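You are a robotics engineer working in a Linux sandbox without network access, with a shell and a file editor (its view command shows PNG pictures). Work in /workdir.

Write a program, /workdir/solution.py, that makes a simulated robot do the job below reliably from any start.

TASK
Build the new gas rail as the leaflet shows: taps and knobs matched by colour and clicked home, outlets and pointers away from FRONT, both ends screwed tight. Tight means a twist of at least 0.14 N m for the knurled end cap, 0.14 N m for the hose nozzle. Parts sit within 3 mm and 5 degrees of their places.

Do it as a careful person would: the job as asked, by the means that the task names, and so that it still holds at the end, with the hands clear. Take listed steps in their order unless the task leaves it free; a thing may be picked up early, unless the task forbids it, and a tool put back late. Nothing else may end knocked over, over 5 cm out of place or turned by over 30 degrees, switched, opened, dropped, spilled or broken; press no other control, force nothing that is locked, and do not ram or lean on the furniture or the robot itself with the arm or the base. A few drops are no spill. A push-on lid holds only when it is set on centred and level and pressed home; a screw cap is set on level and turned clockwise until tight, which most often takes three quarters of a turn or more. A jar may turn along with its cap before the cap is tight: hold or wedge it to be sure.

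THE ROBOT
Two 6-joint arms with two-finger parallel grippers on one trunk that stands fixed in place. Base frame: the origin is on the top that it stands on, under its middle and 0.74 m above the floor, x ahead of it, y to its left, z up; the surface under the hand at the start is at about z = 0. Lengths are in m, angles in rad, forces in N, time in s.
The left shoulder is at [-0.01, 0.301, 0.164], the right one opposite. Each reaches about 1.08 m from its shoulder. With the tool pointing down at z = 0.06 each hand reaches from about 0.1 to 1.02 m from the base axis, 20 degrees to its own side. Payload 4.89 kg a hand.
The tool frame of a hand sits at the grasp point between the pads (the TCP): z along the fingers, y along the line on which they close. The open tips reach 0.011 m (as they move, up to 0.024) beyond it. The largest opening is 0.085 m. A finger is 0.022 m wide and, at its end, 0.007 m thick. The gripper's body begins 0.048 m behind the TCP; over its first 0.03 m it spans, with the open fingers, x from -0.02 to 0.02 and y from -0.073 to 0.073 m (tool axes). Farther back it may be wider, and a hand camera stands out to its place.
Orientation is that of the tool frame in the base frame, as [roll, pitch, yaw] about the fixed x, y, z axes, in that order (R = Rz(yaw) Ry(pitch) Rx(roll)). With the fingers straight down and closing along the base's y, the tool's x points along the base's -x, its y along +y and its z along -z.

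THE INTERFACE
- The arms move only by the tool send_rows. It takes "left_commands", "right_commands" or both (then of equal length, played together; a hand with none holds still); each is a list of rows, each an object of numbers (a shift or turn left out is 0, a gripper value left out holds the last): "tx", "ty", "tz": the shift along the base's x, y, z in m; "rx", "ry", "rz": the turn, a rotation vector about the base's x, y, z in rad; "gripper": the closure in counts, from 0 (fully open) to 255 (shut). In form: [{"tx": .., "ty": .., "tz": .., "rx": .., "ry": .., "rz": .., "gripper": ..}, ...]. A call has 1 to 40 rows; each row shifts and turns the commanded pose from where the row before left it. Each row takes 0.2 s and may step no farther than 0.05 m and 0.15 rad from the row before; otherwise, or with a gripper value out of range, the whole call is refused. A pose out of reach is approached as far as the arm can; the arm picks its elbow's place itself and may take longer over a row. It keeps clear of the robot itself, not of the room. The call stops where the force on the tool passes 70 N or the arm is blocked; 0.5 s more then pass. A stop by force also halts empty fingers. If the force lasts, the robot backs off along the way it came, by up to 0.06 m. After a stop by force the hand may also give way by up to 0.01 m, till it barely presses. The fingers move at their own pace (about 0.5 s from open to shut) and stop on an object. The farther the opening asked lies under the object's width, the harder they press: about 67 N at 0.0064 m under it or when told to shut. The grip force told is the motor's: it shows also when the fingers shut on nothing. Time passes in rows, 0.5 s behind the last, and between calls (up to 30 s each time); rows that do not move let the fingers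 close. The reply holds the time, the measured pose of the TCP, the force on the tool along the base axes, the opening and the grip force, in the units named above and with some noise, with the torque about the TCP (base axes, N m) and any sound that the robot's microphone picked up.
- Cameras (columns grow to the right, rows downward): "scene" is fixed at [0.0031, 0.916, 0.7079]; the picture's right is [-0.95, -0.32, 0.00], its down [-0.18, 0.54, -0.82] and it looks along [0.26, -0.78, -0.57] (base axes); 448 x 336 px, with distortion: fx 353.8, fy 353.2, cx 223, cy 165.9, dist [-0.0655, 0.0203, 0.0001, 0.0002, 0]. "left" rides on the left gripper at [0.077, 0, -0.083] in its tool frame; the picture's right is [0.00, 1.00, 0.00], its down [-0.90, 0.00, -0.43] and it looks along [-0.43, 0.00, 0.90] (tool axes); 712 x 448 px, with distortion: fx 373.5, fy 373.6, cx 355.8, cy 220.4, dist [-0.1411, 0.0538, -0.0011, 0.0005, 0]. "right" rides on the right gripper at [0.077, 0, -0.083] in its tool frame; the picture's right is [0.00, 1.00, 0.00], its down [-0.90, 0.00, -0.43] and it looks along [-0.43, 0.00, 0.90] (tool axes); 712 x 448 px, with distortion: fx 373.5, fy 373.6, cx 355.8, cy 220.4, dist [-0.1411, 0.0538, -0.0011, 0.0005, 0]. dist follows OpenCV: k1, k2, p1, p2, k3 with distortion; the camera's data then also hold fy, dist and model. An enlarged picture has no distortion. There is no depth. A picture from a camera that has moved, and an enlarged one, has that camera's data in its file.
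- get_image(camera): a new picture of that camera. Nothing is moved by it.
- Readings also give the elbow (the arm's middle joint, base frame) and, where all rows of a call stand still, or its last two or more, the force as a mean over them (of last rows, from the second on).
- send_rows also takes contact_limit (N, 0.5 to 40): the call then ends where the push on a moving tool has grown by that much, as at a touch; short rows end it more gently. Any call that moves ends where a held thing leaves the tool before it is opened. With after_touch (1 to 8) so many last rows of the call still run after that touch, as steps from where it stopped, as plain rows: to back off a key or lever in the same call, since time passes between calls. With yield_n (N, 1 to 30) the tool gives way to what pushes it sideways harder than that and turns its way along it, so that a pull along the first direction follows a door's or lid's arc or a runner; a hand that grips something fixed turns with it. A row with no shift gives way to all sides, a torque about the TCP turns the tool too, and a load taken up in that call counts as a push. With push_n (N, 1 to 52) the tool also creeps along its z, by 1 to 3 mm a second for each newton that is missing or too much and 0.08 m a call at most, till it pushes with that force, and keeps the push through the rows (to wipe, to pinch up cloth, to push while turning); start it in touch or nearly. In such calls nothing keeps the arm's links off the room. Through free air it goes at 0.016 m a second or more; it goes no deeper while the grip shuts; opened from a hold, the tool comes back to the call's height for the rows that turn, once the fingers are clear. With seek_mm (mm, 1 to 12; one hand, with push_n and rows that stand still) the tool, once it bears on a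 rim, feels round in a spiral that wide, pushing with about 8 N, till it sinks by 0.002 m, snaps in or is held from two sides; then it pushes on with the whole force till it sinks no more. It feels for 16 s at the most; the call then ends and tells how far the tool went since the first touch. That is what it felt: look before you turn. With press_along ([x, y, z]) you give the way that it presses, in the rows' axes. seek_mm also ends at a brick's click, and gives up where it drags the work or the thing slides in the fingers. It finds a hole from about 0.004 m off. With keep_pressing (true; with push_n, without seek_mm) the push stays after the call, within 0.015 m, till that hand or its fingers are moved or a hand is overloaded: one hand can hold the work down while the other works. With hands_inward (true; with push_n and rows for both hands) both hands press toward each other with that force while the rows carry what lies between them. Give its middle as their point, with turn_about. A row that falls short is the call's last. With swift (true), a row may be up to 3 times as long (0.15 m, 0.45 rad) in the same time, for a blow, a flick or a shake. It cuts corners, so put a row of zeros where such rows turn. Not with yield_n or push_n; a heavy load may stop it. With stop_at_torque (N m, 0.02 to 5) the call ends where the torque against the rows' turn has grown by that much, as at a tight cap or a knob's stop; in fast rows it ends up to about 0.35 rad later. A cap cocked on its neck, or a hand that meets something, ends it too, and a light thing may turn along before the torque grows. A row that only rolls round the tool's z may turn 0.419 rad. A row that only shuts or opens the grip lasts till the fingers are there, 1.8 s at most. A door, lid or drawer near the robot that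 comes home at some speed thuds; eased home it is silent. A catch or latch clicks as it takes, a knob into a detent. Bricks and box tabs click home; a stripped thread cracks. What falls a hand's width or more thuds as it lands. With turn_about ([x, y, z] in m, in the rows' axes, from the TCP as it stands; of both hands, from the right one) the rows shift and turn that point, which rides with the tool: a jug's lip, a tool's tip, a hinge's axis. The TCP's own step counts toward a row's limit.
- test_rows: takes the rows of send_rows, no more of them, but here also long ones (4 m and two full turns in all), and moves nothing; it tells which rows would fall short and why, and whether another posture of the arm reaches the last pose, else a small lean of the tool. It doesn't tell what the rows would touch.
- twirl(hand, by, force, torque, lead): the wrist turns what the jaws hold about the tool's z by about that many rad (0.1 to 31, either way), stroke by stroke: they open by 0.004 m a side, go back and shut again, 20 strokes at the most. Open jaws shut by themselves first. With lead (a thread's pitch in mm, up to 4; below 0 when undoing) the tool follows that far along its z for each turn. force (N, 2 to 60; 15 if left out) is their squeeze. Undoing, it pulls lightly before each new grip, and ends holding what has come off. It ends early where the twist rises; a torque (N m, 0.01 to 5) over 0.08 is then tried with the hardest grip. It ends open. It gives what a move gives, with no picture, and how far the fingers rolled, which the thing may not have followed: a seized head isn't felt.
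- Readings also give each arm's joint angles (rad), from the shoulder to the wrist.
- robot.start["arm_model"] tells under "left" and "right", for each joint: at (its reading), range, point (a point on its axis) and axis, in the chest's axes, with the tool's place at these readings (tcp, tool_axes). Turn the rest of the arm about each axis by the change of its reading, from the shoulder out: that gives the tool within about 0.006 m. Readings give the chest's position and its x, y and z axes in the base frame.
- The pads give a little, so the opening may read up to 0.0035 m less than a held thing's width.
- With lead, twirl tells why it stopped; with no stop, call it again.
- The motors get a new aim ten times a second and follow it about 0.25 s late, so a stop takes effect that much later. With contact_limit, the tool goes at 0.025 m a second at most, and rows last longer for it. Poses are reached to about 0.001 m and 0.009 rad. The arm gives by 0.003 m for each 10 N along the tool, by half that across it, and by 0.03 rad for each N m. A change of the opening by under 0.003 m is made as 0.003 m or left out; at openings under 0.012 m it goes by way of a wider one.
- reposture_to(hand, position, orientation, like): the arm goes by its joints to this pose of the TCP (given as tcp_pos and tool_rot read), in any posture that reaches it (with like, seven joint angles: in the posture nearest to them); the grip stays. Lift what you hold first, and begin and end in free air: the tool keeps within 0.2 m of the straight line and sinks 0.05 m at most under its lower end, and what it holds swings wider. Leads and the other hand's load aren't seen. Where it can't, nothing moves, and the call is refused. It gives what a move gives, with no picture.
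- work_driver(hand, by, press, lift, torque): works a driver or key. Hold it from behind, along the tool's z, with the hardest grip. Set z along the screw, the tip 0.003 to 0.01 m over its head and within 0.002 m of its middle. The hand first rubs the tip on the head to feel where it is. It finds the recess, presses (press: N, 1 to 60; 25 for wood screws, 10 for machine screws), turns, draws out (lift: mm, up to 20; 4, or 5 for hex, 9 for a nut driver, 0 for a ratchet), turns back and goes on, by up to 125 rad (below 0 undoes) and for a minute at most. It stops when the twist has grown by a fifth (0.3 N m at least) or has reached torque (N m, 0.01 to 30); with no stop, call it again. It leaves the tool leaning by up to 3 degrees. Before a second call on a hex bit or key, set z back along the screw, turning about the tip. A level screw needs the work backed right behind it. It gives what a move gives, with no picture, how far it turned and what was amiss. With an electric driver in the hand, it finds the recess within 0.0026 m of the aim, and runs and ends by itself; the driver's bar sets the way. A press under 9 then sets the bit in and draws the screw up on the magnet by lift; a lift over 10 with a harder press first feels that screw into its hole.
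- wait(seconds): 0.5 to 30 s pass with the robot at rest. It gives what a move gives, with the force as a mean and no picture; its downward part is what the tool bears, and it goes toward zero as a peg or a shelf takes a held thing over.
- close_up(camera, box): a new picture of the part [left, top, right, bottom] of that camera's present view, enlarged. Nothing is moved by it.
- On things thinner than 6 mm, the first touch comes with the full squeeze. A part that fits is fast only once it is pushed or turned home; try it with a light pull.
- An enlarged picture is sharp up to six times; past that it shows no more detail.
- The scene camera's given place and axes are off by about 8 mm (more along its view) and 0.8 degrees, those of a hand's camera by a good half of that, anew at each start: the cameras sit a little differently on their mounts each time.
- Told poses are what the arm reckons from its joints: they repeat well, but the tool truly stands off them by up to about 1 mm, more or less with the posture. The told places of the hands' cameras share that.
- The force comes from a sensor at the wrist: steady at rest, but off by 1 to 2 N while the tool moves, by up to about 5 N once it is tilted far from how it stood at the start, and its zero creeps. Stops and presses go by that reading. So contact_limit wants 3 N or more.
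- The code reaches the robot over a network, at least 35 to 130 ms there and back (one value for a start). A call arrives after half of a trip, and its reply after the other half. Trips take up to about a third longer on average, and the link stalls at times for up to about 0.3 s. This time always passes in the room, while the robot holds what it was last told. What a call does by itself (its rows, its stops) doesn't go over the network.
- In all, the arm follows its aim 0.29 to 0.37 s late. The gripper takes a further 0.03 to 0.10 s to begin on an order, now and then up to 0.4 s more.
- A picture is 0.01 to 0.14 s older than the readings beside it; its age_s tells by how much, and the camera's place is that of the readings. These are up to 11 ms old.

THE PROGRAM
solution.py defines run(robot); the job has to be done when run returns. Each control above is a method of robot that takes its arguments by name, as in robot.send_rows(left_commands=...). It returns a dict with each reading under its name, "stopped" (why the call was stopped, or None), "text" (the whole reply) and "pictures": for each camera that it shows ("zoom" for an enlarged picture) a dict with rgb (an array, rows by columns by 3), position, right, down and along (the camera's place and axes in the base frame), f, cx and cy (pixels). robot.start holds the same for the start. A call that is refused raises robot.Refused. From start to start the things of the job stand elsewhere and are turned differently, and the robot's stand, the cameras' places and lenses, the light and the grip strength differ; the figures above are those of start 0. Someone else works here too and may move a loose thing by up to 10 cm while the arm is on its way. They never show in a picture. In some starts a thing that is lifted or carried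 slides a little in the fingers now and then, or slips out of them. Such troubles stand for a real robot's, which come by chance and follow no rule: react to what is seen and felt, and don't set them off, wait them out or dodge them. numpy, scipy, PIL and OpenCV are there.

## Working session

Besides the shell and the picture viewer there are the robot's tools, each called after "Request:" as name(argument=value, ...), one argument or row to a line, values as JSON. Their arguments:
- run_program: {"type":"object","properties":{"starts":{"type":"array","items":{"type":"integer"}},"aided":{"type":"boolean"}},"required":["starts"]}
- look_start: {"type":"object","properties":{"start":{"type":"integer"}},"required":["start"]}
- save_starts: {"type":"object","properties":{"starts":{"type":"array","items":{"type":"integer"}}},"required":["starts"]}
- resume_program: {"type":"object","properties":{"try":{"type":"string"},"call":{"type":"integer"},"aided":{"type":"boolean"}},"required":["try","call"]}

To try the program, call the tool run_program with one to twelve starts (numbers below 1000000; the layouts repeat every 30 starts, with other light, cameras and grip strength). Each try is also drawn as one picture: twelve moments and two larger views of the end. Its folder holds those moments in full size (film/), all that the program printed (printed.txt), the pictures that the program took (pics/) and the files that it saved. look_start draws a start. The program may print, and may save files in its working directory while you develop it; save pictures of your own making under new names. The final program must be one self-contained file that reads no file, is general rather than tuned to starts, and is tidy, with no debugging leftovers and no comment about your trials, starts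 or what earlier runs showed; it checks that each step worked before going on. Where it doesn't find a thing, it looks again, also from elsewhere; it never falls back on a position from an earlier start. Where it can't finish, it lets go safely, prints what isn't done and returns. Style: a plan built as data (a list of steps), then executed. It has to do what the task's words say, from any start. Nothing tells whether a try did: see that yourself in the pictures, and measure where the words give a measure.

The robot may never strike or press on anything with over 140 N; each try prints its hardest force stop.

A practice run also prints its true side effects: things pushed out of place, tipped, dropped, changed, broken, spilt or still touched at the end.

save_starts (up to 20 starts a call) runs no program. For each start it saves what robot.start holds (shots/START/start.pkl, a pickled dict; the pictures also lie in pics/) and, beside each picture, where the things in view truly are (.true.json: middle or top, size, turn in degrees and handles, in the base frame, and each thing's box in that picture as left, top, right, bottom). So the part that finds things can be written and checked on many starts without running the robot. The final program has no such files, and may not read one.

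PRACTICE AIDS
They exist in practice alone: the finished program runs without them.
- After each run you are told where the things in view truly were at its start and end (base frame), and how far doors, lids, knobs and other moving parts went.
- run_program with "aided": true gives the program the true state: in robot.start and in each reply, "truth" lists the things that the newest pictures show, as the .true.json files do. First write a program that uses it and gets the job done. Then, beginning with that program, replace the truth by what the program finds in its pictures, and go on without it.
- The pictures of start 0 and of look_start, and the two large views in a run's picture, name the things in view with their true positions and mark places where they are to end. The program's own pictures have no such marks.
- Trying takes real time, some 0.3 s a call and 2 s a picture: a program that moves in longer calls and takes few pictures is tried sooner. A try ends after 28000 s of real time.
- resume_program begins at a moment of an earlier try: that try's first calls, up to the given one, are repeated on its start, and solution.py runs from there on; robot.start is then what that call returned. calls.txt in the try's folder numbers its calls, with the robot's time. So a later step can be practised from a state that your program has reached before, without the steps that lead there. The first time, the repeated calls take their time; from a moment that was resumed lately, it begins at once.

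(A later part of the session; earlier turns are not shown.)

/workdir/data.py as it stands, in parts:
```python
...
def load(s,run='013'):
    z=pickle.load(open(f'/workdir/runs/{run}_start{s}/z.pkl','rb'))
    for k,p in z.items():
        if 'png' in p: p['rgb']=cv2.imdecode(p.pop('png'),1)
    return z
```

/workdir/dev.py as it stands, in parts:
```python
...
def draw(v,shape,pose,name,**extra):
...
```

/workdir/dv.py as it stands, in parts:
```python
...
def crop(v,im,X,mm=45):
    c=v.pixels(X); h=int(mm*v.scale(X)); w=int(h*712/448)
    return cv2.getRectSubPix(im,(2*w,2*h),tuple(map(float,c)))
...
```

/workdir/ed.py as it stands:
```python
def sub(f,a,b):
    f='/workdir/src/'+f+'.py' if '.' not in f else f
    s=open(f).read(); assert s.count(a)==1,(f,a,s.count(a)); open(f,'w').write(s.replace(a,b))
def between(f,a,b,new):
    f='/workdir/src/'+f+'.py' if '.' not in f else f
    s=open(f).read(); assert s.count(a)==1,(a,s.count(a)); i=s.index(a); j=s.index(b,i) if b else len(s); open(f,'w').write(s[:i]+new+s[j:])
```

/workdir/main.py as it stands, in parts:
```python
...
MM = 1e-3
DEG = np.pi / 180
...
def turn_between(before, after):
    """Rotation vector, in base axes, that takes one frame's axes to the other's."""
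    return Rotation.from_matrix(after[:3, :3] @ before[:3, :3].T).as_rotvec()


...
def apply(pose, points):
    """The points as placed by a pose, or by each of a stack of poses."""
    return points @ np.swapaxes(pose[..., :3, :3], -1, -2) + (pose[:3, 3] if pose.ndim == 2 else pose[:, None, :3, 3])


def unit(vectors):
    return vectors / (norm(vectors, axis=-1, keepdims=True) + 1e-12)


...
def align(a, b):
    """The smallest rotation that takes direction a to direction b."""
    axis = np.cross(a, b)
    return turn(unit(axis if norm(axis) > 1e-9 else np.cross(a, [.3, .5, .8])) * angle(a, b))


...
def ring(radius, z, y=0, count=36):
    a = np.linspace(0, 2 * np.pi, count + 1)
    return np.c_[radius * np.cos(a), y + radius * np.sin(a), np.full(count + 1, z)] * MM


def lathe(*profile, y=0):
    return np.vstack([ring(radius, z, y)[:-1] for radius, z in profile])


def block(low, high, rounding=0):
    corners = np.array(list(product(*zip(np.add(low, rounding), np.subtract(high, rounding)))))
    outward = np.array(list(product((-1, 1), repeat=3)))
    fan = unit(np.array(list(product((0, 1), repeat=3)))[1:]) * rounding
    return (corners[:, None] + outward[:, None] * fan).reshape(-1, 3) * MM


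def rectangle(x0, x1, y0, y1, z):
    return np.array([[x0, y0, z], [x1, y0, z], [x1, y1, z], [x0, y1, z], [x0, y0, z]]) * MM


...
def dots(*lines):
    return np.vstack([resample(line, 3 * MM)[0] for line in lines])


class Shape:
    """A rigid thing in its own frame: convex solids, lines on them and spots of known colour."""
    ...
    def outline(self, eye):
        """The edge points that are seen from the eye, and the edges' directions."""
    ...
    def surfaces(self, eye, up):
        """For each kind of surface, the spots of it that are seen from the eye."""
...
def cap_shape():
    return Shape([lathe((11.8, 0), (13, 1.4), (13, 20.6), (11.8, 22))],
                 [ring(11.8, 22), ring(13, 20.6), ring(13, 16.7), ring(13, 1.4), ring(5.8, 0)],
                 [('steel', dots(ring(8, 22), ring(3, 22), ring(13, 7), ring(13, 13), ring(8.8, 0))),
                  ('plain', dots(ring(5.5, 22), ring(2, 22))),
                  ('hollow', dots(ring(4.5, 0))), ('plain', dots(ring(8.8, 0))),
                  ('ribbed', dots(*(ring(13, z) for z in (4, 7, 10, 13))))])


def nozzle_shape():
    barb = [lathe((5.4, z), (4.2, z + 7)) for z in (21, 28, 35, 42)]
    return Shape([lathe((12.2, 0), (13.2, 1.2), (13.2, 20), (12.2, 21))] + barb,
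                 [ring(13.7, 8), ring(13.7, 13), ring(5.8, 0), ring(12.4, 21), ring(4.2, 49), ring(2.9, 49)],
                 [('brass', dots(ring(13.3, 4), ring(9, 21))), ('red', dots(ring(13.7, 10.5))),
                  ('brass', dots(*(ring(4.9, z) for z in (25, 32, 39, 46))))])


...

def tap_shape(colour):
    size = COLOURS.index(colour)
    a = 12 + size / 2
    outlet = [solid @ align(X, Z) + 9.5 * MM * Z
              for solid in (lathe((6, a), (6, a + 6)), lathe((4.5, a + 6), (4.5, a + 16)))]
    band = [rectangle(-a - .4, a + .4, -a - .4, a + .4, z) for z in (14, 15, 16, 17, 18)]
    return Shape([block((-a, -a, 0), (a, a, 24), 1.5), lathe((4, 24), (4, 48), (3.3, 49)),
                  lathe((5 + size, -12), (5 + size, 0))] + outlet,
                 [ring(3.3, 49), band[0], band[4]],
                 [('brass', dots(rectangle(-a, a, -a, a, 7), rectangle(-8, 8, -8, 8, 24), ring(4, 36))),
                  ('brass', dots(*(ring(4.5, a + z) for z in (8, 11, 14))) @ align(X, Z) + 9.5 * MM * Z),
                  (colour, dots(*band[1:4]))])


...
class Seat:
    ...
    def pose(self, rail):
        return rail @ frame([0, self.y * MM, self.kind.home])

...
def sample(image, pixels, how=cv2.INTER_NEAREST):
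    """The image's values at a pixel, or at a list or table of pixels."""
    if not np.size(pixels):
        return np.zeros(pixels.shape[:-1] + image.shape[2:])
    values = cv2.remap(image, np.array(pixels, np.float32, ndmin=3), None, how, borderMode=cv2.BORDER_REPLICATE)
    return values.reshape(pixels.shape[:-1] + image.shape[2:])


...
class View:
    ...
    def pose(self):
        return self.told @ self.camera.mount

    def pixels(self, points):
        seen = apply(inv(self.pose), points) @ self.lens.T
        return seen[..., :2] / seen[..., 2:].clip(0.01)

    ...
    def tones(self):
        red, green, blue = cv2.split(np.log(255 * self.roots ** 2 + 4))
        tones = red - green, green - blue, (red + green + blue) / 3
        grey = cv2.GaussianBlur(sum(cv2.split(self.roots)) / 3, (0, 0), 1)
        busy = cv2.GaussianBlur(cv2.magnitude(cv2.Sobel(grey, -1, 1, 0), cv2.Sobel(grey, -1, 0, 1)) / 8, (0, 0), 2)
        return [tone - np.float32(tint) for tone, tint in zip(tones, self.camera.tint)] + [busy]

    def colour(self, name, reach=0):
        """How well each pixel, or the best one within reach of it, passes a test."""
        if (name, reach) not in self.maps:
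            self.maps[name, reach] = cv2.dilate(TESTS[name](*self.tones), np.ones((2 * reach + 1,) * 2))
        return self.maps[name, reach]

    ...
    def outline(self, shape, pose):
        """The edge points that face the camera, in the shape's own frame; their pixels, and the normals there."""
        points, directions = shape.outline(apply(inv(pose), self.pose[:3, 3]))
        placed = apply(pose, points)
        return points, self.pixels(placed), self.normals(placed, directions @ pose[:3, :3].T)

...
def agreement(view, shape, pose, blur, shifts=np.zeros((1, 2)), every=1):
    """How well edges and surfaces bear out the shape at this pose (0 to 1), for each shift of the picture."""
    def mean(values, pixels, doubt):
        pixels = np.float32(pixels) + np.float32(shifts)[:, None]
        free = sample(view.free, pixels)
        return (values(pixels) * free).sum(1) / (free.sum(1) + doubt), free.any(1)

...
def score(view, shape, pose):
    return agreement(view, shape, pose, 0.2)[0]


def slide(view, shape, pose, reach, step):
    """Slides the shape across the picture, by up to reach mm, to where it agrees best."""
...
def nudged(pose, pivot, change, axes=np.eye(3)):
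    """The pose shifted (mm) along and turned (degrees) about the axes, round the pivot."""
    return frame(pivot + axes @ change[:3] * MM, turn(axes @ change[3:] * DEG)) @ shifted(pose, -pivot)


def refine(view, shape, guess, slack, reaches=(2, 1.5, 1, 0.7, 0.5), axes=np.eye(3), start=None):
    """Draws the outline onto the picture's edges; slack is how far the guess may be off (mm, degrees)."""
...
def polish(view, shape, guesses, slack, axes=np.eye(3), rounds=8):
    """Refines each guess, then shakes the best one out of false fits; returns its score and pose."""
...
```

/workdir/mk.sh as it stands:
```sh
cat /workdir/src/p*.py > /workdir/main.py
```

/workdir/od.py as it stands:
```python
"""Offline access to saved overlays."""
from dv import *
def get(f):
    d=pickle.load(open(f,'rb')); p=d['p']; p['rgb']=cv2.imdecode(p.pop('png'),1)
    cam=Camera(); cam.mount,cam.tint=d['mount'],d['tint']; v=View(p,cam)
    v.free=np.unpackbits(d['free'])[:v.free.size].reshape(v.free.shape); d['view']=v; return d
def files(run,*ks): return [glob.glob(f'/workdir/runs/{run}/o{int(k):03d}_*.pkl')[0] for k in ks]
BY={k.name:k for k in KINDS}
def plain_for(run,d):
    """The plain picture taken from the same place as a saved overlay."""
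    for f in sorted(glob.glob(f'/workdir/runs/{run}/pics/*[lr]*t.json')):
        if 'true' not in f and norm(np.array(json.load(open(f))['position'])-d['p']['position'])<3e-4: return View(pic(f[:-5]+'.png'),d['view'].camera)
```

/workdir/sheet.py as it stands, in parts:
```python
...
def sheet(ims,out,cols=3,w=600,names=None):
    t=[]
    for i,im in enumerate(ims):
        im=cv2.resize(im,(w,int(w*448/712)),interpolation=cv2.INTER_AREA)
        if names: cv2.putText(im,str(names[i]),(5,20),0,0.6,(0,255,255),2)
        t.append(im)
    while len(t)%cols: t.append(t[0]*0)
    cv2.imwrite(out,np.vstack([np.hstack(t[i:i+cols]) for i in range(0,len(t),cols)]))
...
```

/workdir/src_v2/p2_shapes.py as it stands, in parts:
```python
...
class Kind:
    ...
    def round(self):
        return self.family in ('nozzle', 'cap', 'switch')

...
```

View /workdir/v/a.png

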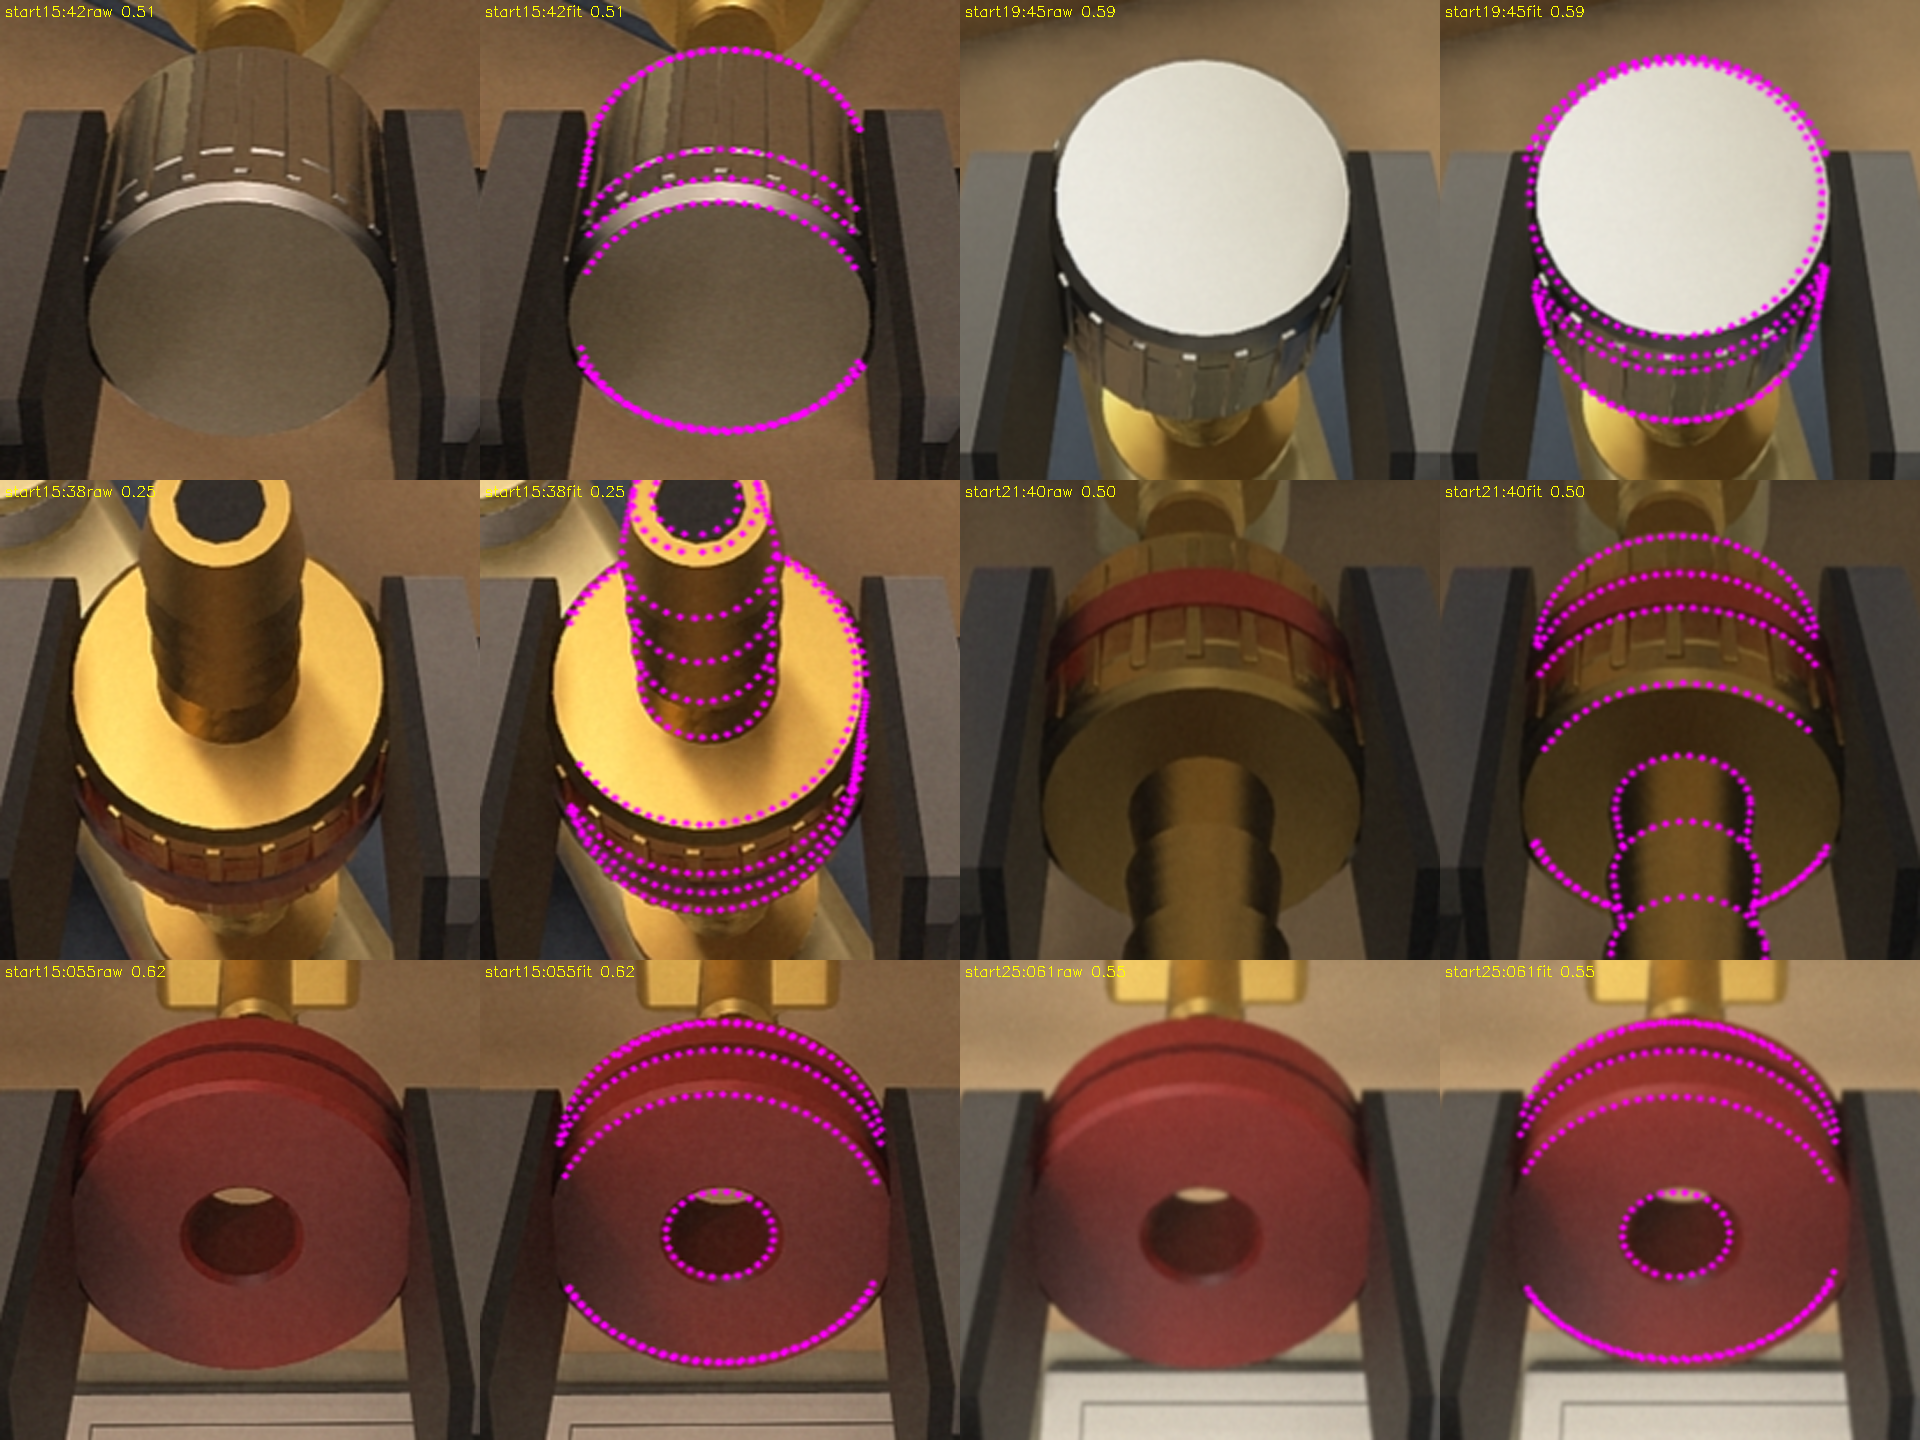

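```bash
cd /workdir && cat > t_tune.py <<'E'
from od import *
fam=sys.argv[1]
def cap(r,rt,h,c,rib,rb): return Shape([lathe((rb,0),(r,1),(r,h-c),(rt,h))],[ring(rt,h),ring(r,h-c),ring(r,rib),ring(5.8,0)])
def switch(r,rt,h,c,g,hole): return Shape([lathe((rt,0),(r,c),(r,h-c),(rt,h))],[ring(hole,h),ring(hole,0),ring(r,g),ring(rt,h),ring(rt,0)])
def nozzle(r,rt,h,rb,b0,b1,r0,r1,L,hole):
    s=(L-h)/4; barb=[lathe((r0,h+i*s),(r1,h+i*s+s)) for i in range(4)]
    return Shape([lathe((rt,0),(r,1),(r,h-1),(rt,h))]+barb,[ring(rb,b0),ring(rb,b1),ring(5.8,0),ring(rt,h),ring(r1,L),ring(hole,L)])
x=np.array(dict(cap=[13,12.1,22,1.1,16.7,12.1],switch=[15,14.3,11,.7,5.5,4.5],nozzle=[13.2,12.5,21,13.7,8,13,5.4,4.2,49,2.9])[fam],float)
D=[]
for f in sorted(glob.glob('runs/017*/o*_check_load.pkl')+glob.glob('runs/017*/o*_examine.pkl')):
    d=pickle.load(open(f,'rb'))
    if fam in d['kind'] and d['score']>.35:
        d=get(f); v=d['view']; sh=BY[d['kind']].shape; ax=align(Z,unit(apply(d['guess'],sh.middle)-v.pose[:3,3]))
        D.append((v,d['guess'] if 'check' in f or abs(d['pose'][2,3]-d['guess'][2,3])<.002 else d['pose'],ax))
D=D[::max(1,len(D)//36)]
print(len(D))
F=globals()[fam]; SL=[1.5,1.5,.1,1,1,1]
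S=[polish(v,F(*x),[g],SL,ax)[1] for v,g,ax in D]
def ev(x):
    sh=F(*x); return np.mean([agreement(v,sh,refine(v,sh,g,SL,(.7,.5),ax,s),.05)[0] for (v,g,ax),s in zip(D,S)])
best=ev(x); print(best,x)
for step in (.3,.2,.1):
    for i in range(len(x)):
        for sg in (1,-1):
            while True:
                y=x.copy(); y[i]+=sg*step; e=ev(y)
                if e>best+2e-4: best,x=e,y
                else: break
    S=[polish(v,F(*x),[g],SL,ax)[1] for v,g,ax in D]; best=ev(x)
    print(round(best,3),x.round(2).tolist(),flush=True)
E
(python t_tune.py cap > v/cap.txt &  python t_tune.py switch > v/sw.txt; wait; python t_tune.py nozzle > v/noz.txt); cat v/cap.txt v/sw.txt v/noz.txt
```

```text
35
0.6043804702938846 [13.  12.1 22.   1.1 16.7 12.1]
0.614 [13.0, 12.1, 22.3, 1.1, 17.6, 12.7]
0.614 [13.0, 12.1, 22.3, 1.1, 17.6, 12.7]
0.615 [13.0, 12.0, 22.3, 1.1, 17.7, 12.7]
59
0.6669656069089721 [15.  14.3 11.   0.7  5.5  4.5]
0.721 [14.7, 14.6, 11.3, 0.4, 5.5, 5.1]
0.723 [14.7, 14.6, 11.3, 0.4, 5.5, 5.3]
0.725 [14.8, 14.6, 11.3, 0.4, 5.6, 5.3]
38
0.5177840017600797 [13.2 12.5 21.  13.7  8.  13.   5.4  4.2 49.   2.9]
0.644 [13.5, 12.5, 21.3, 14.6, 8.3, 13.3, 5.7, 4.8, 49.3, 2.9]
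0.65 [13.5, 12.5, 21.5, 14.6, 8.3, 13.3, 5.7, 4.6, 49.5, 3.1]
0.654 [13.5, 12.6, 21.5, 14.6, 8.3, 13.3, 5.8, 4.6, 49.4, 3.0]
```

```bash
cd /workdir && python - <<'E'
from ed import *
sub('p2_shapes',"""Shape([lathe((11.8, 0), (13, 1.4), (13, 20.6), (11.8, 22))],
                 [ring(11.8, 22), ring(13, 20.6), ring(13, 16.7), ring(13, 1.4), ring(5.8, 0)],""",
"""Shape([lathe((12.5, 0), (13, 0.8), (13, 21), (12.1, 22.2))],
                 [ring(12.1, 22.2), ring(13, 21), ring(13, 17.6), ring(5.8, 0)],""")
sub('p2_shapes',"('steel', dots(ring(8, 22), ring(3, 22),","('steel', dots(ring(8, 22.2), ring(3, 22.2),")
sub('p2_shapes',"dots(ring(5.5, 22), ring(2, 22))","dots(ring(5.5, 22.2), ring(2, 22.2))")
between('p2_shapes',"    barb = [lathe((5.4","def tap_shape",'''    barb = [lathe((5.7, z), (4.6, z + 7)) for z in (21.4, 28.4, 35.4, 42.4)]
    return Shape([lathe((12.6, 0), (13.5, 1), (13.5, 20.4), (12.6, 21.4))] + barb,
                 [ring(14.3, 8.3), ring(14.3, 13.3), ring(5.8, 0), ring(12.6, 21.4), ring(4.6, 49.4), ring(3, 49.4)],
                 [('brass', dots(ring(13.5, 4), ring(9, 21.4))), ('red', dots(ring(14.3, 10.8))),
                  ('brass', dots(*(ring(5.2, z) for z in (25, 32, 39, 46))))])


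def switch_shape():
    return Shape([lathe((14.5, 0), (14.9, .4), (14.9, 10.8), (14.5, 11.2))],
                 [ring(5.2, 11.2), ring(5.2, 0), ring(14.9, 5.6), ring(14.5, 11.2), ring(14.5, 0)],
                 [('red', dots(ring(10, 11.2), ring(10, 0), ring(14.9, 2.5), ring(14.9, 8.5)))])


''')
E
sh mk.sh; cat > t_load.py <<'E'
from od import *
import collections
def A(v,sh,exp,ax):
    mid=apply(exp,sh.middle)
    def plaus(p):
        d=np.r_[(apply(p,sh.middle)-mid)@ax/MM,turn_between(exp,p)@ax/DEG]
        return np.exp(-.5*norm(d/[4,4,7,9,9,9])**2)
    SL=[1.5,1.5,2,.4,3,.4]
    starts=[nudged(exp,mid,np.array([x,y,z,0,p,0]),ax) for x,y,z,p in product((-2,0,2),(-1,0,1),(-2,0,2,4,6),(-6,0,6))]
    starts.sort(key=lambda p:agreement(v,sh,p,.5)[0]*plaus(p))
    fits=[refine(v,sh,exp,SL,axes=ax,start=s) for s in [exp]+starts[-8:]]
    p=max(fits,key=lambda p:score(v,sh,p)*plaus(p)); return score(v,sh,p),p
def B(v,sh,exp,ax):
    mid=apply(exp,sh.middle); SL=[1,1,1,.4,3,.4]
    g=slide(v,sh,exp,4,.5)[1]
    return polish(v,sh,[exp,g],SL,ax)
R=collections.defaultdict(list)
for f in sorted(sum((glob.glob(f'runs/{a}*/o*_check_load.pkl') for a in sys.argv[2:]),[])):
    d=get(f); v=d['view']; sh=BY[d['kind']].shape; ax=d['tool'][:3,:3]; exp=d['guess']
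    if d['score']<.22: continue
    s,p=globals()[sys.argv[1]](v,sh,exp,ax)
    r=np.r_[s,(apply(p,sh.middle)-apply(exp,sh.middle))@ax/MM,(turn_between(exp,p)@ax/DEG)[1]]
    R[BY[d['kind']].family].append(r)
    if s<.5 or abs(r[1:4]).max()>2 or abs(r[4])>5: print(f[9:-15],d['kind'],f'{s:.2f}',r[1:])
np.set_printoptions(precision=2)
for k,r in R.items(): print(k,len(r),'mean',np.mean(r,0),'sd',np.std(r,0))
E
python t_load.py A 017 > v/A.txt & python t_load.py B 017 > v/B.txt; wait; cat v/A.txt; echo; cat v/B.txt
```

```text
start10/o046 end cap 0.31 [ 0.  -0.5  0.1  0.2]
start10/o059 ignition switch 0.72 [-0.4  0.1 -3.1 -0.6]
start13/o041 end cap 0.31 [0.3 0.3 0.2 0.2]
start15/o038 hose nozzle 0.23 [-0.2 -0.7 -0.8  0.9]
start17/o047 green tap 0.31 [0.8 0.2 2.4 1. ]
start19/o041 hose nozzle 0.20 [-0.2  0.1 -0.4  0.1]
start20/o081 green tap 0.19 [-0.1  0.2  0.8  0.9]
start21/o044 end cap 0.47 [ 0.2 -1.3 -1.4 -2.7]
start25/o044 hose nozzle 0.40 [-0.5 -0.1 -1.4  0.9]
start3/o038 hose nozzle 0.37 [-0.7 -0.6 -1.1  0.7]
start9/o045 hose nozzle 0.30 [-1.   2.  -1.1  0.8]
start9/o049 end cap 0.60 [0.7 2.3 0.1 0.1]
start9/o056 green tap 0.69 [1.2 2.  0.1 0.2]
start9/o104 green tap 0.34 [-0.4  0.7 -0.5  0.7]
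nozzle 15 mean [ 0.53 -0.1   0.28 -0.43  0.17] sd [0.18 0.72 0.78 0.7  0.94]
cap 12 mean [ 0.55  0.13  0.14 -0.08 -0.45] sd [0.12 0.54 0.85 0.67 1.1 ]
tap 37 mean [ 0.66 -0.14 -0.04 -0.35  0.07] sd [0.12 0.72 0.89 0.75 0.51]
switch 30 mean [ 0.71  0.34 -0.13 -0.04  0.35] sd [0.02 0.36 0.66 0.63 0.32]
knob 27 mean [ 0.66 -0.02 -0.16 -0.09 -0.97] sd [0.07 0.38 0.67 0.31 0.26]

start10/o046 end cap 0.31 [ 0.1 -0.5  0.1  0.1]
start10/o059 ignition switch 0.68 [-2.3  0.2 -0.5 -1.8]
start13/o041 end cap 0.31 [ 0.5  0.4 -0.1  0.3]
start15/o038 hose nozzle 0.22 [-0.6 -0.7 -0.5  2.5]
start17/o047 green tap 0.26 [2.8 0.2 0.2 1.9]
start19/o041 hose nozzle 0.20 [-0.3  0.1 -0.3  0.1]
start20/o079 green tap 0.61 [-2.3 -0.6 -0.2 -2.1]
start20/o081 green tap 0.36 [-0.8  0.2 -0.9 -1.1]
start21/o038 hose nozzle 0.58 [ 3.3 -0.3 -2.8  1. ]
start21/o051 green tap 0.70 [-2.3 -0.6 -0.2 -0.5]
start25/o044 hose nozzle 0.46 [-0.7 -0.  -1.5  0.5]
start26/o044 end cap 0.48 [-0.2  0.6 -0.3 -2.8]
start3/o038 hose nozzle 0.36 [-0.6 -0.6 -1.1  0.6]
start7/o047 blue tap 0.71 [-2.3  0.2 -0.   0.6]
start7/o050 green tap 0.70 [-2.7  0.5  0.1  0.9]
start9/o045 hose nozzle 0.35 [-0.8  2.3 -1.6  0.6]
start9/o049 end cap 0.63 [ 0.8  2.7  0.  -0. ]
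start9/o056 green tap 0.69 [ 1.4  2.2 -0.1  0.5]
start9/o104 green tap 0.44 [-0.5  2.6 -0.6  0.2]
nozzle 15 mean [ 0.55 -0.05  0.34 -0.58  0.45] sd [0.17 1.06 0.87 0.92 1.09]
cap 12 mean [ 0.55  0.06  0.4  -0.07 -0.44] sd [0.12 0.51 0.99 0.17 0.91]
tap 37 mean [ 0.67 -0.39  0.01 -0.12  0.1 ] sd [0.1  1.1  1.   0.29 0.64]
switch 30 mean [ 0.7   0.28 -0.13  0.04  0.31] sd [0.02 0.65 0.7  0.21 0.49]
knob 27 mean [ 0.67 -0.03 -0.15 -0.08 -0.9 ] sd [0.06 0.39 0.7  0.16 0.3 ]
```

```bash
cd /workdir && cat > t_comp.py <<'E'
from od import *
from t_loadlib import A
import copy
ims=[];names=[]
for a in sys.argv[1:]:
    r,k=a.split(':'); d=get(files('017_start'+r,k)[0]); v=d['view']; sh=BY[d['kind']].shape
    s,p=A(v,sh,d['guess'],d['tool'][:3,:3])
    bare=copy.copy(sh); bare.spots=[]
    out=[]
    for n,pts in sh.surfaces(apply(inv(p),v.pose[:3,3]),p[2,:3]):
        px=v.pixels(apply(p,pts)); fr=sample(v.free,px)>0
        if fr.any() and n!='ribbed': out.append(f"{n}:{sample(v.colour(n,1),px)[fr].mean():.2f}({fr.sum()}) {[round(float(np.median(sample(t,px)[fr])),2) for t in v.tones[:3]]}")
    print(a,d['kind'],f'{s:.2f} edges {score(v,bare,p):.2f} old {d["score"]:.2f}',*out)
    ims.append(crop(v,draw(v,sh,p,spots=True),apply(p,sh.middle),27)); names.append(a)
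sheet(ims,'v/a.png',cols=3,w=560,names=names)
E
sed -n '1,/^def B/p' t_load.py | head -n -1 > t_loadlib.py; python t_comp.py 10:46 13:41 15:38 17:47 19:41 20:81 3:38 9:45 10:59
```

```text
10:46 end cap 0.31 edges 0.53 old 0.43 steel:1.00(23) [0.08, 0.16, 0.13] plain:1.00(16) [0.08, 0.16, 0.13]
13:41 end cap 0.31 edges 0.54 old 0.44 steel:1.00(23) [0.07, 0.15, 0.32] plain:1.00(16) [0.07, 0.15, 0.31]
15:38 hose nozzle 0.23 edges 0.71 old 0.57 brass:0.90(21) [0.23, 0.69, 0.33] red:0.15(7) [0.48, 0.32, -0.68] brass:0.99(16) [0.38, 0.78, -0.77]
17:47 green tap 0.31 edges 0.70 old 0.70 brass:1.00(30) [0.29, 0.84, -0.48] brass:1.00(1) [0.25, 0.46, -0.35] green:1.00(24) [-0.5, 0.65, -0.74]
19:41 hose nozzle 0.20 edges 0.71 old 0.50 brass:0.71(21) [0.25, 0.53, 0.09] red:0.10(7) [0.44, 0.32, -0.85] brass:1.00(16) [0.39, 0.85, -0.94]
20:81 green tap 0.19 edges 0.64 old 0.61 brass:0.60(21) [0.08, 0.54, 0.6] brass:1.00(12) [0.41, 0.98, -0.8] green:0.00(1) [0.29, 0.86, -0.65]
3:38 hose nozzle 0.37 edges 0.54 old 0.45 brass:0.82(9) [0.25, 0.63, -0.55] red:0.37(5) [0.58, 0.31, -0.78] brass:0.63(16) [0.36, 0.65, -1.36]
9:45 hose nozzle 0.30 edges 0.49 old 0.23 brass:0.38(10) [0.26, 0.39, -0.5] red:0.52(4) [0.62, 0.25, -0.58] brass:0.75(12) [0.35, 0.76, -0.86]
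10:59 ignition switch 0.72 edges 0.72 old 0.61 red:0.87(42) [0.74, 0.14, -0.77]
```

View /workdir/v/a.png

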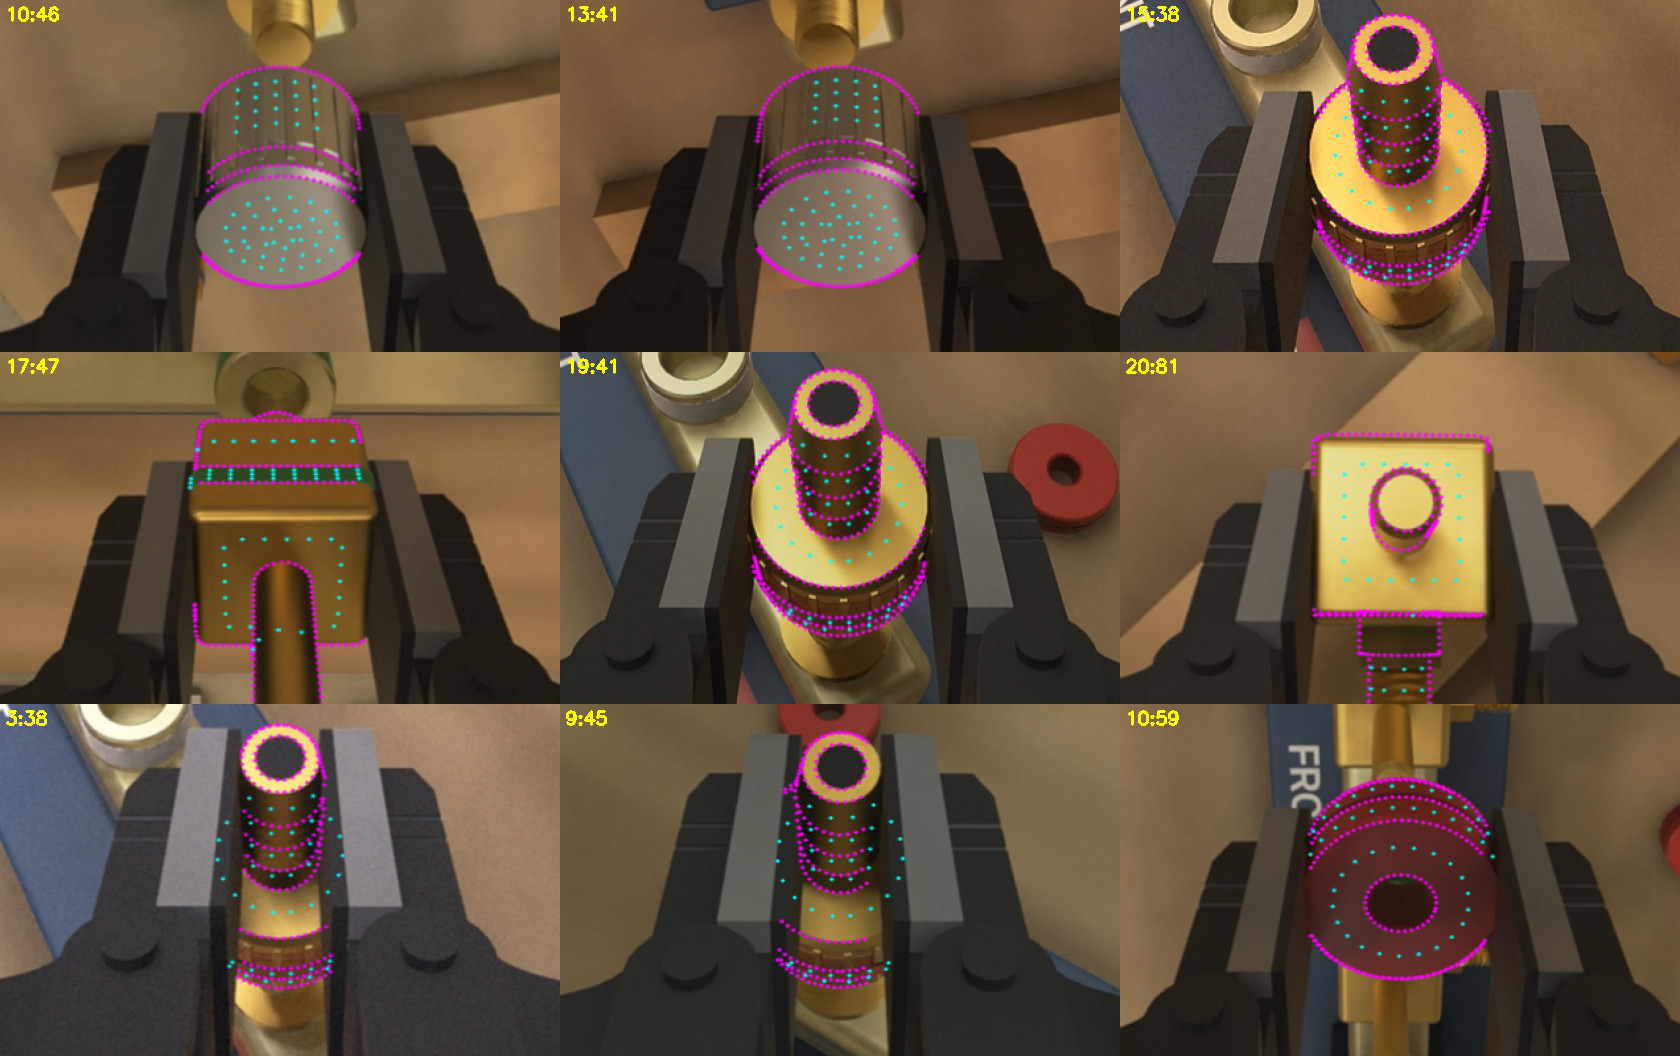

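```bash
cd /workdir && cat > t_fing.py <<'E'
from od import *
def views():
    for run in sorted(glob.glob('runs/017*')):
        seen=set()
        for f in sorted(glob.glob(run+'/o*_id.pkl')):
            d=pickle.load(open(f,'rb')); key=tuple(d['mount'][:3,3].round(5))
            if key in seen or d['opening']<.084: continue
            d=get(f); v=plain_for(run[5:],d)
            if v is None: continue
            seen.add(key); yield run[9:],v,d['tool']
if __name__=='__main__':
    V=list(views()); print(len(V)); ims=[];names=[]
    pad=Shape([block((-11,42.6,-26.5),(11,49.6,11))*[1,s,1] for s in (1,-1)],[rectangle(11,11,42.6,49.6,0)*[1,s,0]+np.array([[0,0,11],[0,0,-26.5],[0,0,-26.5],[0,0,11],[0,0,11]])*MM for s in (1,-1)])
    for n,v,t in V[:2]:
        K=3; im=cv2.resize(np.uint8(255*(v.rgb[...,::-1]/255)**.6),None,fx=K,fy=K,interpolation=cv2.INTER_CUBIC)
        for u in v.outline(pad,t)[1]: cv2.circle(im,tuple(((u+.5)*K*16-8).round().astype(int)),14,(255,0,255),-1,cv2.LINE_AA,4)
        ims.append(im[K*200:,K*60:K*652])
    cv2.imwrite('v/a.png',np.vstack(ims))
E
python t_fing.py
```

```text
24
```

View /workdir/v/a.png

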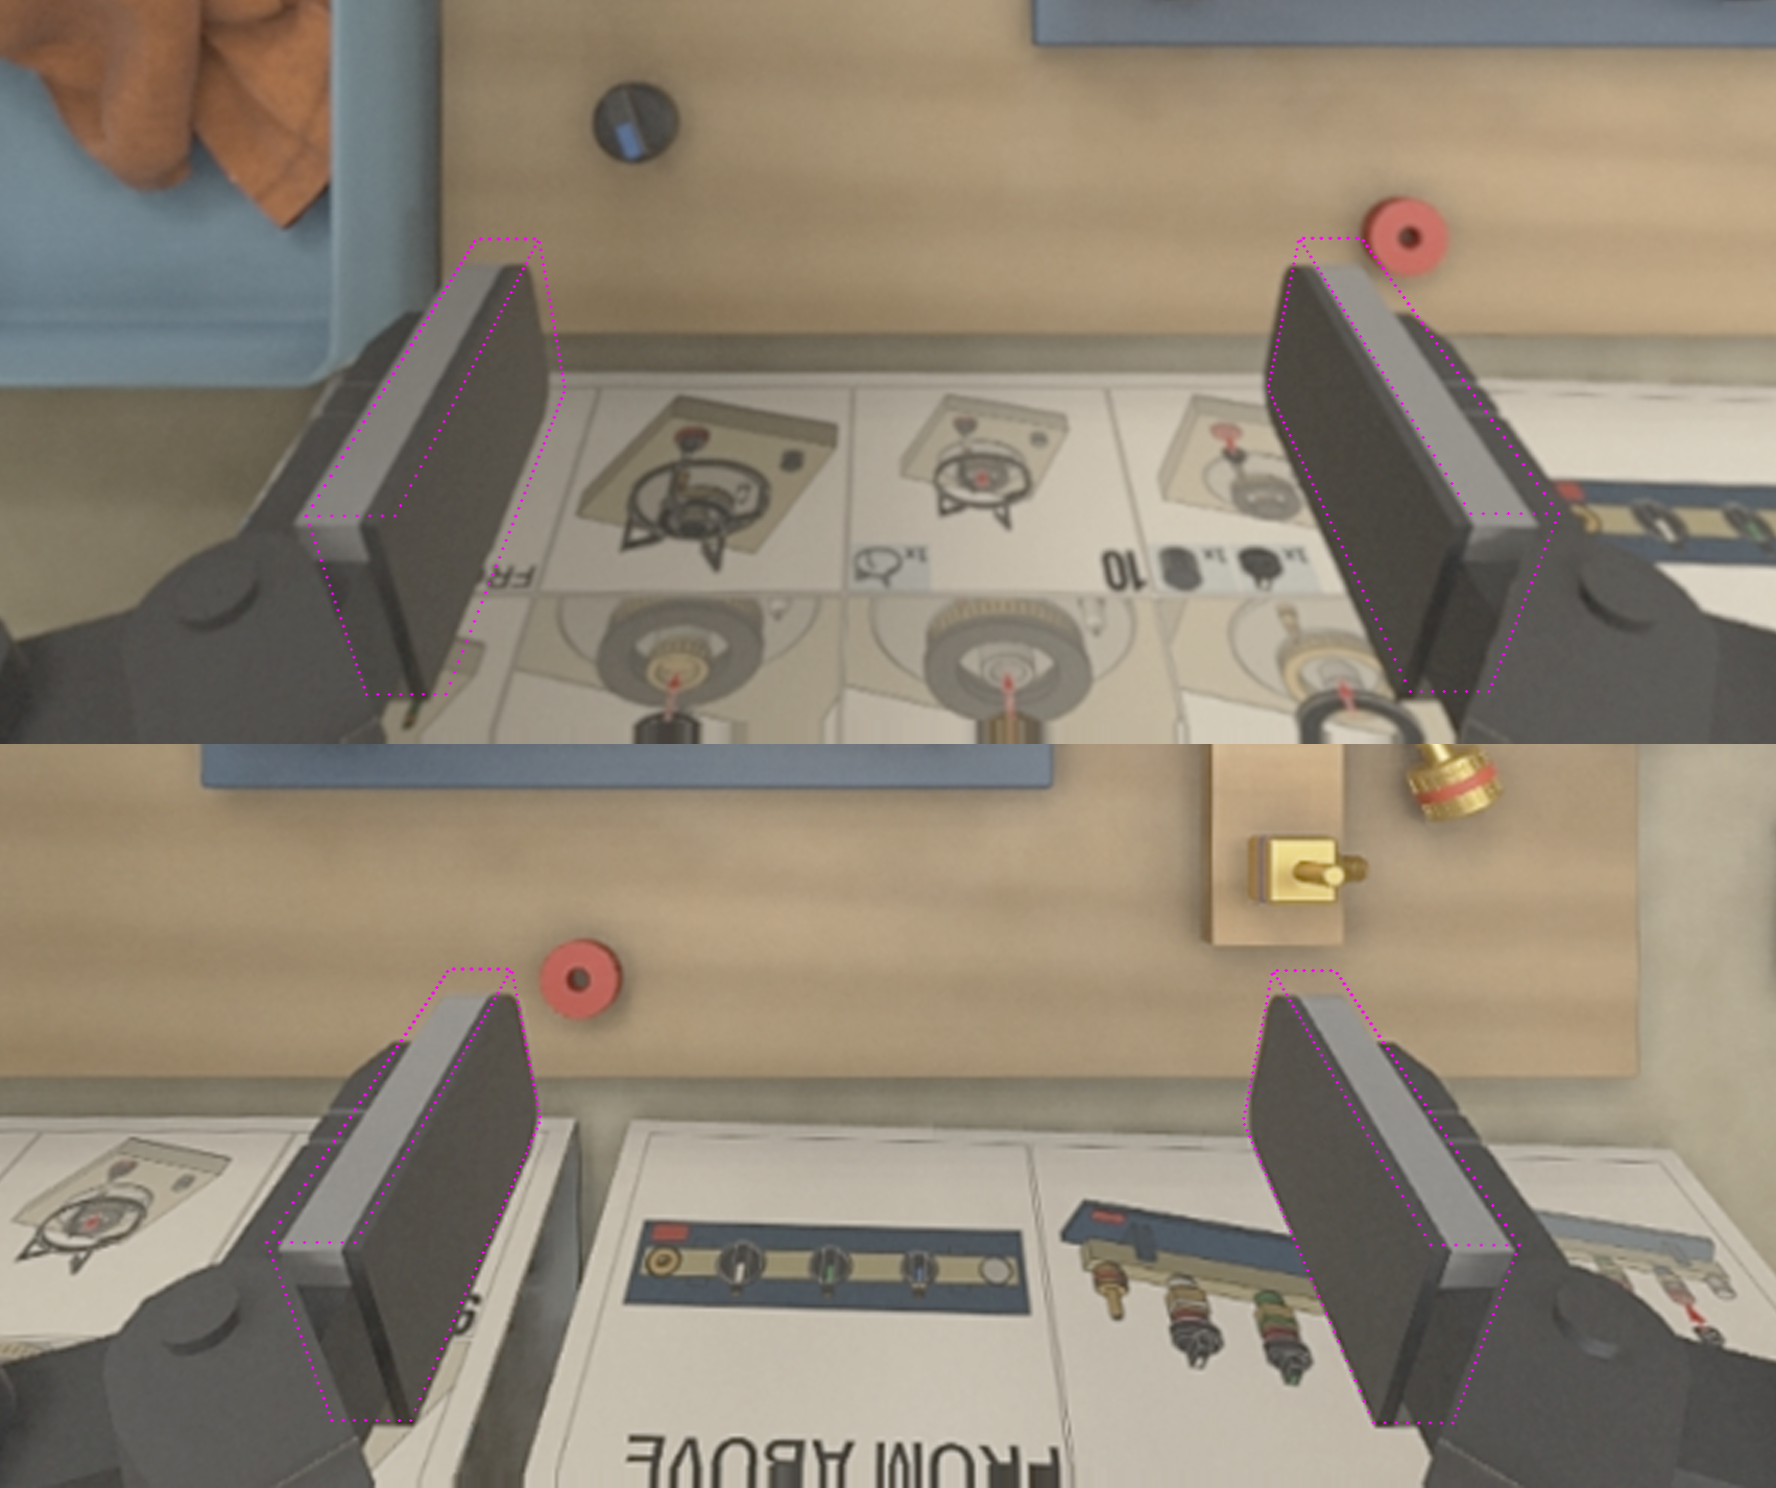

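```bash
cd /workdir && cat > t_fing2.py <<'E'
from t_fing import *
np.set_printoptions(precision=2)
def pads(tip,base,yi,y0,y1,xa,xb):
    strip=np.array([[xa,y0,tip],[xa,y1,tip],[xa,y1,base],[xa,y0,base],[xa,y0,tip]])*MM
    return Shape([block((xb,yi,base),(xa,y1,tip))*[1,s,1] for s in (1,-1)],[strip*[1,s,1] for s in (1,-1)])
def pads(tip,base,yi,y0,y1,xa,xb):
    lines=np.array([[xb,yi,base],[xb,yi,tip],[xa,yi,tip],[xa,y1,tip],[xa,y1,base],[xa,y0,base],[xa,y0,tip]])*MM
    s=Shape([block((-1,-1,-200),(1,1,-199))],[lines*[1,s,1] for s in (1,-1)]); s.middle=np.array([0,0,-.01]); s.solids=[]; return s
V=list(views())
for n,v,t in V: v.free[:]=np.pad(np.ones(np.subtract(v.free.shape,6),np.uint8),3)
x=np.array([5.7,-27,42.7,44,49.4,11,-11]); SL=[2,2,2,.5,.5,.5]
def fitall(x):
    sh=pads(*x); return [polish(v,sh,[t,slide(v,sh,t,4,.5)[1]],SL,t[:3,:3],rounds=3)[1] for n,v,t in V]
def ev(x):
    sh=pads(*x); return np.mean([agreement(v,sh,refine(v,sh,t,SL,(.7,.5),t[:3,:3],s),.05)[0] for (n,v,t),s in zip(V,S)])
for step in (.4,.2,.2,.1):
    S=fitall(x); best=ev(x)
    for i in range(len(x)):
        for sg in (1,-1):
            while True:
                y=x.copy(); y[i]+=sg*step; e=ev(y)
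                if e>best+2e-4: best,x=e,y
                else: break
    S=fitall(x); D=np.array([np.r_[(inv(t)@s)[:3,3]/MM,turn_between(np.eye(4),inv(t)@s)/DEG] for (n,v,t),s in zip(V,S)])
    print(round(best,3),x.round(2).tolist(),D.mean(0),D.std(0),flush=True)
    x[:2]+=D.mean(0)[2]; x[5:]+=D.mean(0)[0]
for (n,v,t),s,d in zip(V,S,D): print(n,round(score(v,pads(*x),s),2),d)
E
python t_fing2.py
```

```text
0.73 [8.1, -27.4, 42.7, 44.4, 49.4, 9.8, -10.6] [ 0.56  0.17  0.88 -0.01 -0.02  0.01] [0.69 1.03 0.34 0.05 0.02 0.03]
0.768 [8.58, -26.52, 41.9, 44.4, 49.4, 9.96, -10.04] [ 0.52  0.19 -0.23 -0.   -0.03 -0.01] [0.69 1.03 0.37 0.08 0.01 0.07]
0.775 [8.54, -26.76, 41.9, 44.4, 49.4, 10.28, -9.72] [ 0.21  0.19 -0.11 -0.   -0.03 -0.  ] [0.68 1.03 0.39 0.08 0.02 0.07]
0.775 [8.44, -26.86, 41.9, 44.4, 49.4, 10.49, -9.51] [ 0.    0.19 -0.01 -0.   -0.03 -0.  ] [0.68 1.03 0.38 0.08 0.01 0.07]
start10 0.79 [-0.47 -1.33  0.04 -0.07 -0.02  0.02]
start10 0.78 [-0.61  0.21  0.49  0.07 -0.03 -0.01]
start13 0.77 [ 0.07  1.72 -0.24  0.17 -0.07 -0.19]
start13 0.77 [ 0.73  1.74  0.25  0.05 -0.03 -0.06]
start15 0.78 [ 0.22  0.6   0.11 -0.01 -0.02  0.01]
start15 0.77 [ 1.01 -0.19  0.64 -0.05 -0.06  0.01]
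start17 0.77 [-0.35  1.18 -0.21  0.06 -0.05 -0.04]
start17 0.8 [ 0.75  0.41  0.3   0.05 -0.03 -0.01]
start19 0.73 [-0.54 -0.13  0.07 -0.03 -0.03 -0.  ]
start19 0.79 [-0.58  0.21  0.21 -0.06 -0.03  0.05]
start20 0.79 [-0.57  1.37  0.25  0.1  -0.02 -0.04]
start20 0.79 [ 0.42  0.04  0.21  0.02 -0.03 -0.02]
start21 0.79 [-1.11 -0.82 -0.23 -0.02 -0.02 -0.01]
start21 0.76 [ 0.29 -0.7  -1.01 -0.12 -0.01  0.11]
start25 0.78 [-0.62 -0.07 -0.66  0.01 -0.03 -0.03]
start25 0.77 [-0.65 -0.08 -0.52 -0.1  -0.05  0.09]
start26 0.79 [ 0.78 -0.45  0.46 -0.07 -0.01  0.06]
start26 0.8 [ 1.26 -1.37 -0.22 -0.1  -0.02  0.07]
start3 0.79 [ 1.15  0.91  0.2   0.06 -0.03 -0.02]
start3 0.8 [ 0.57 -1.31  0.25 -0.16 -0.03  0.09]
start7 0.79 [-0.39 -1.26  0.14 -0.03 -0.04  0.06]
start7 0.77 [-0.73  0.8  -0.5   0.11 -0.02 -0.11]
start9 0.78 [-0.66  0.54 -0.2  -0.02 -0.02 -0.01]
start9 0.79 [ 0.06  2.49 -0.07  0.11 -0.03 -0.1 ]
```

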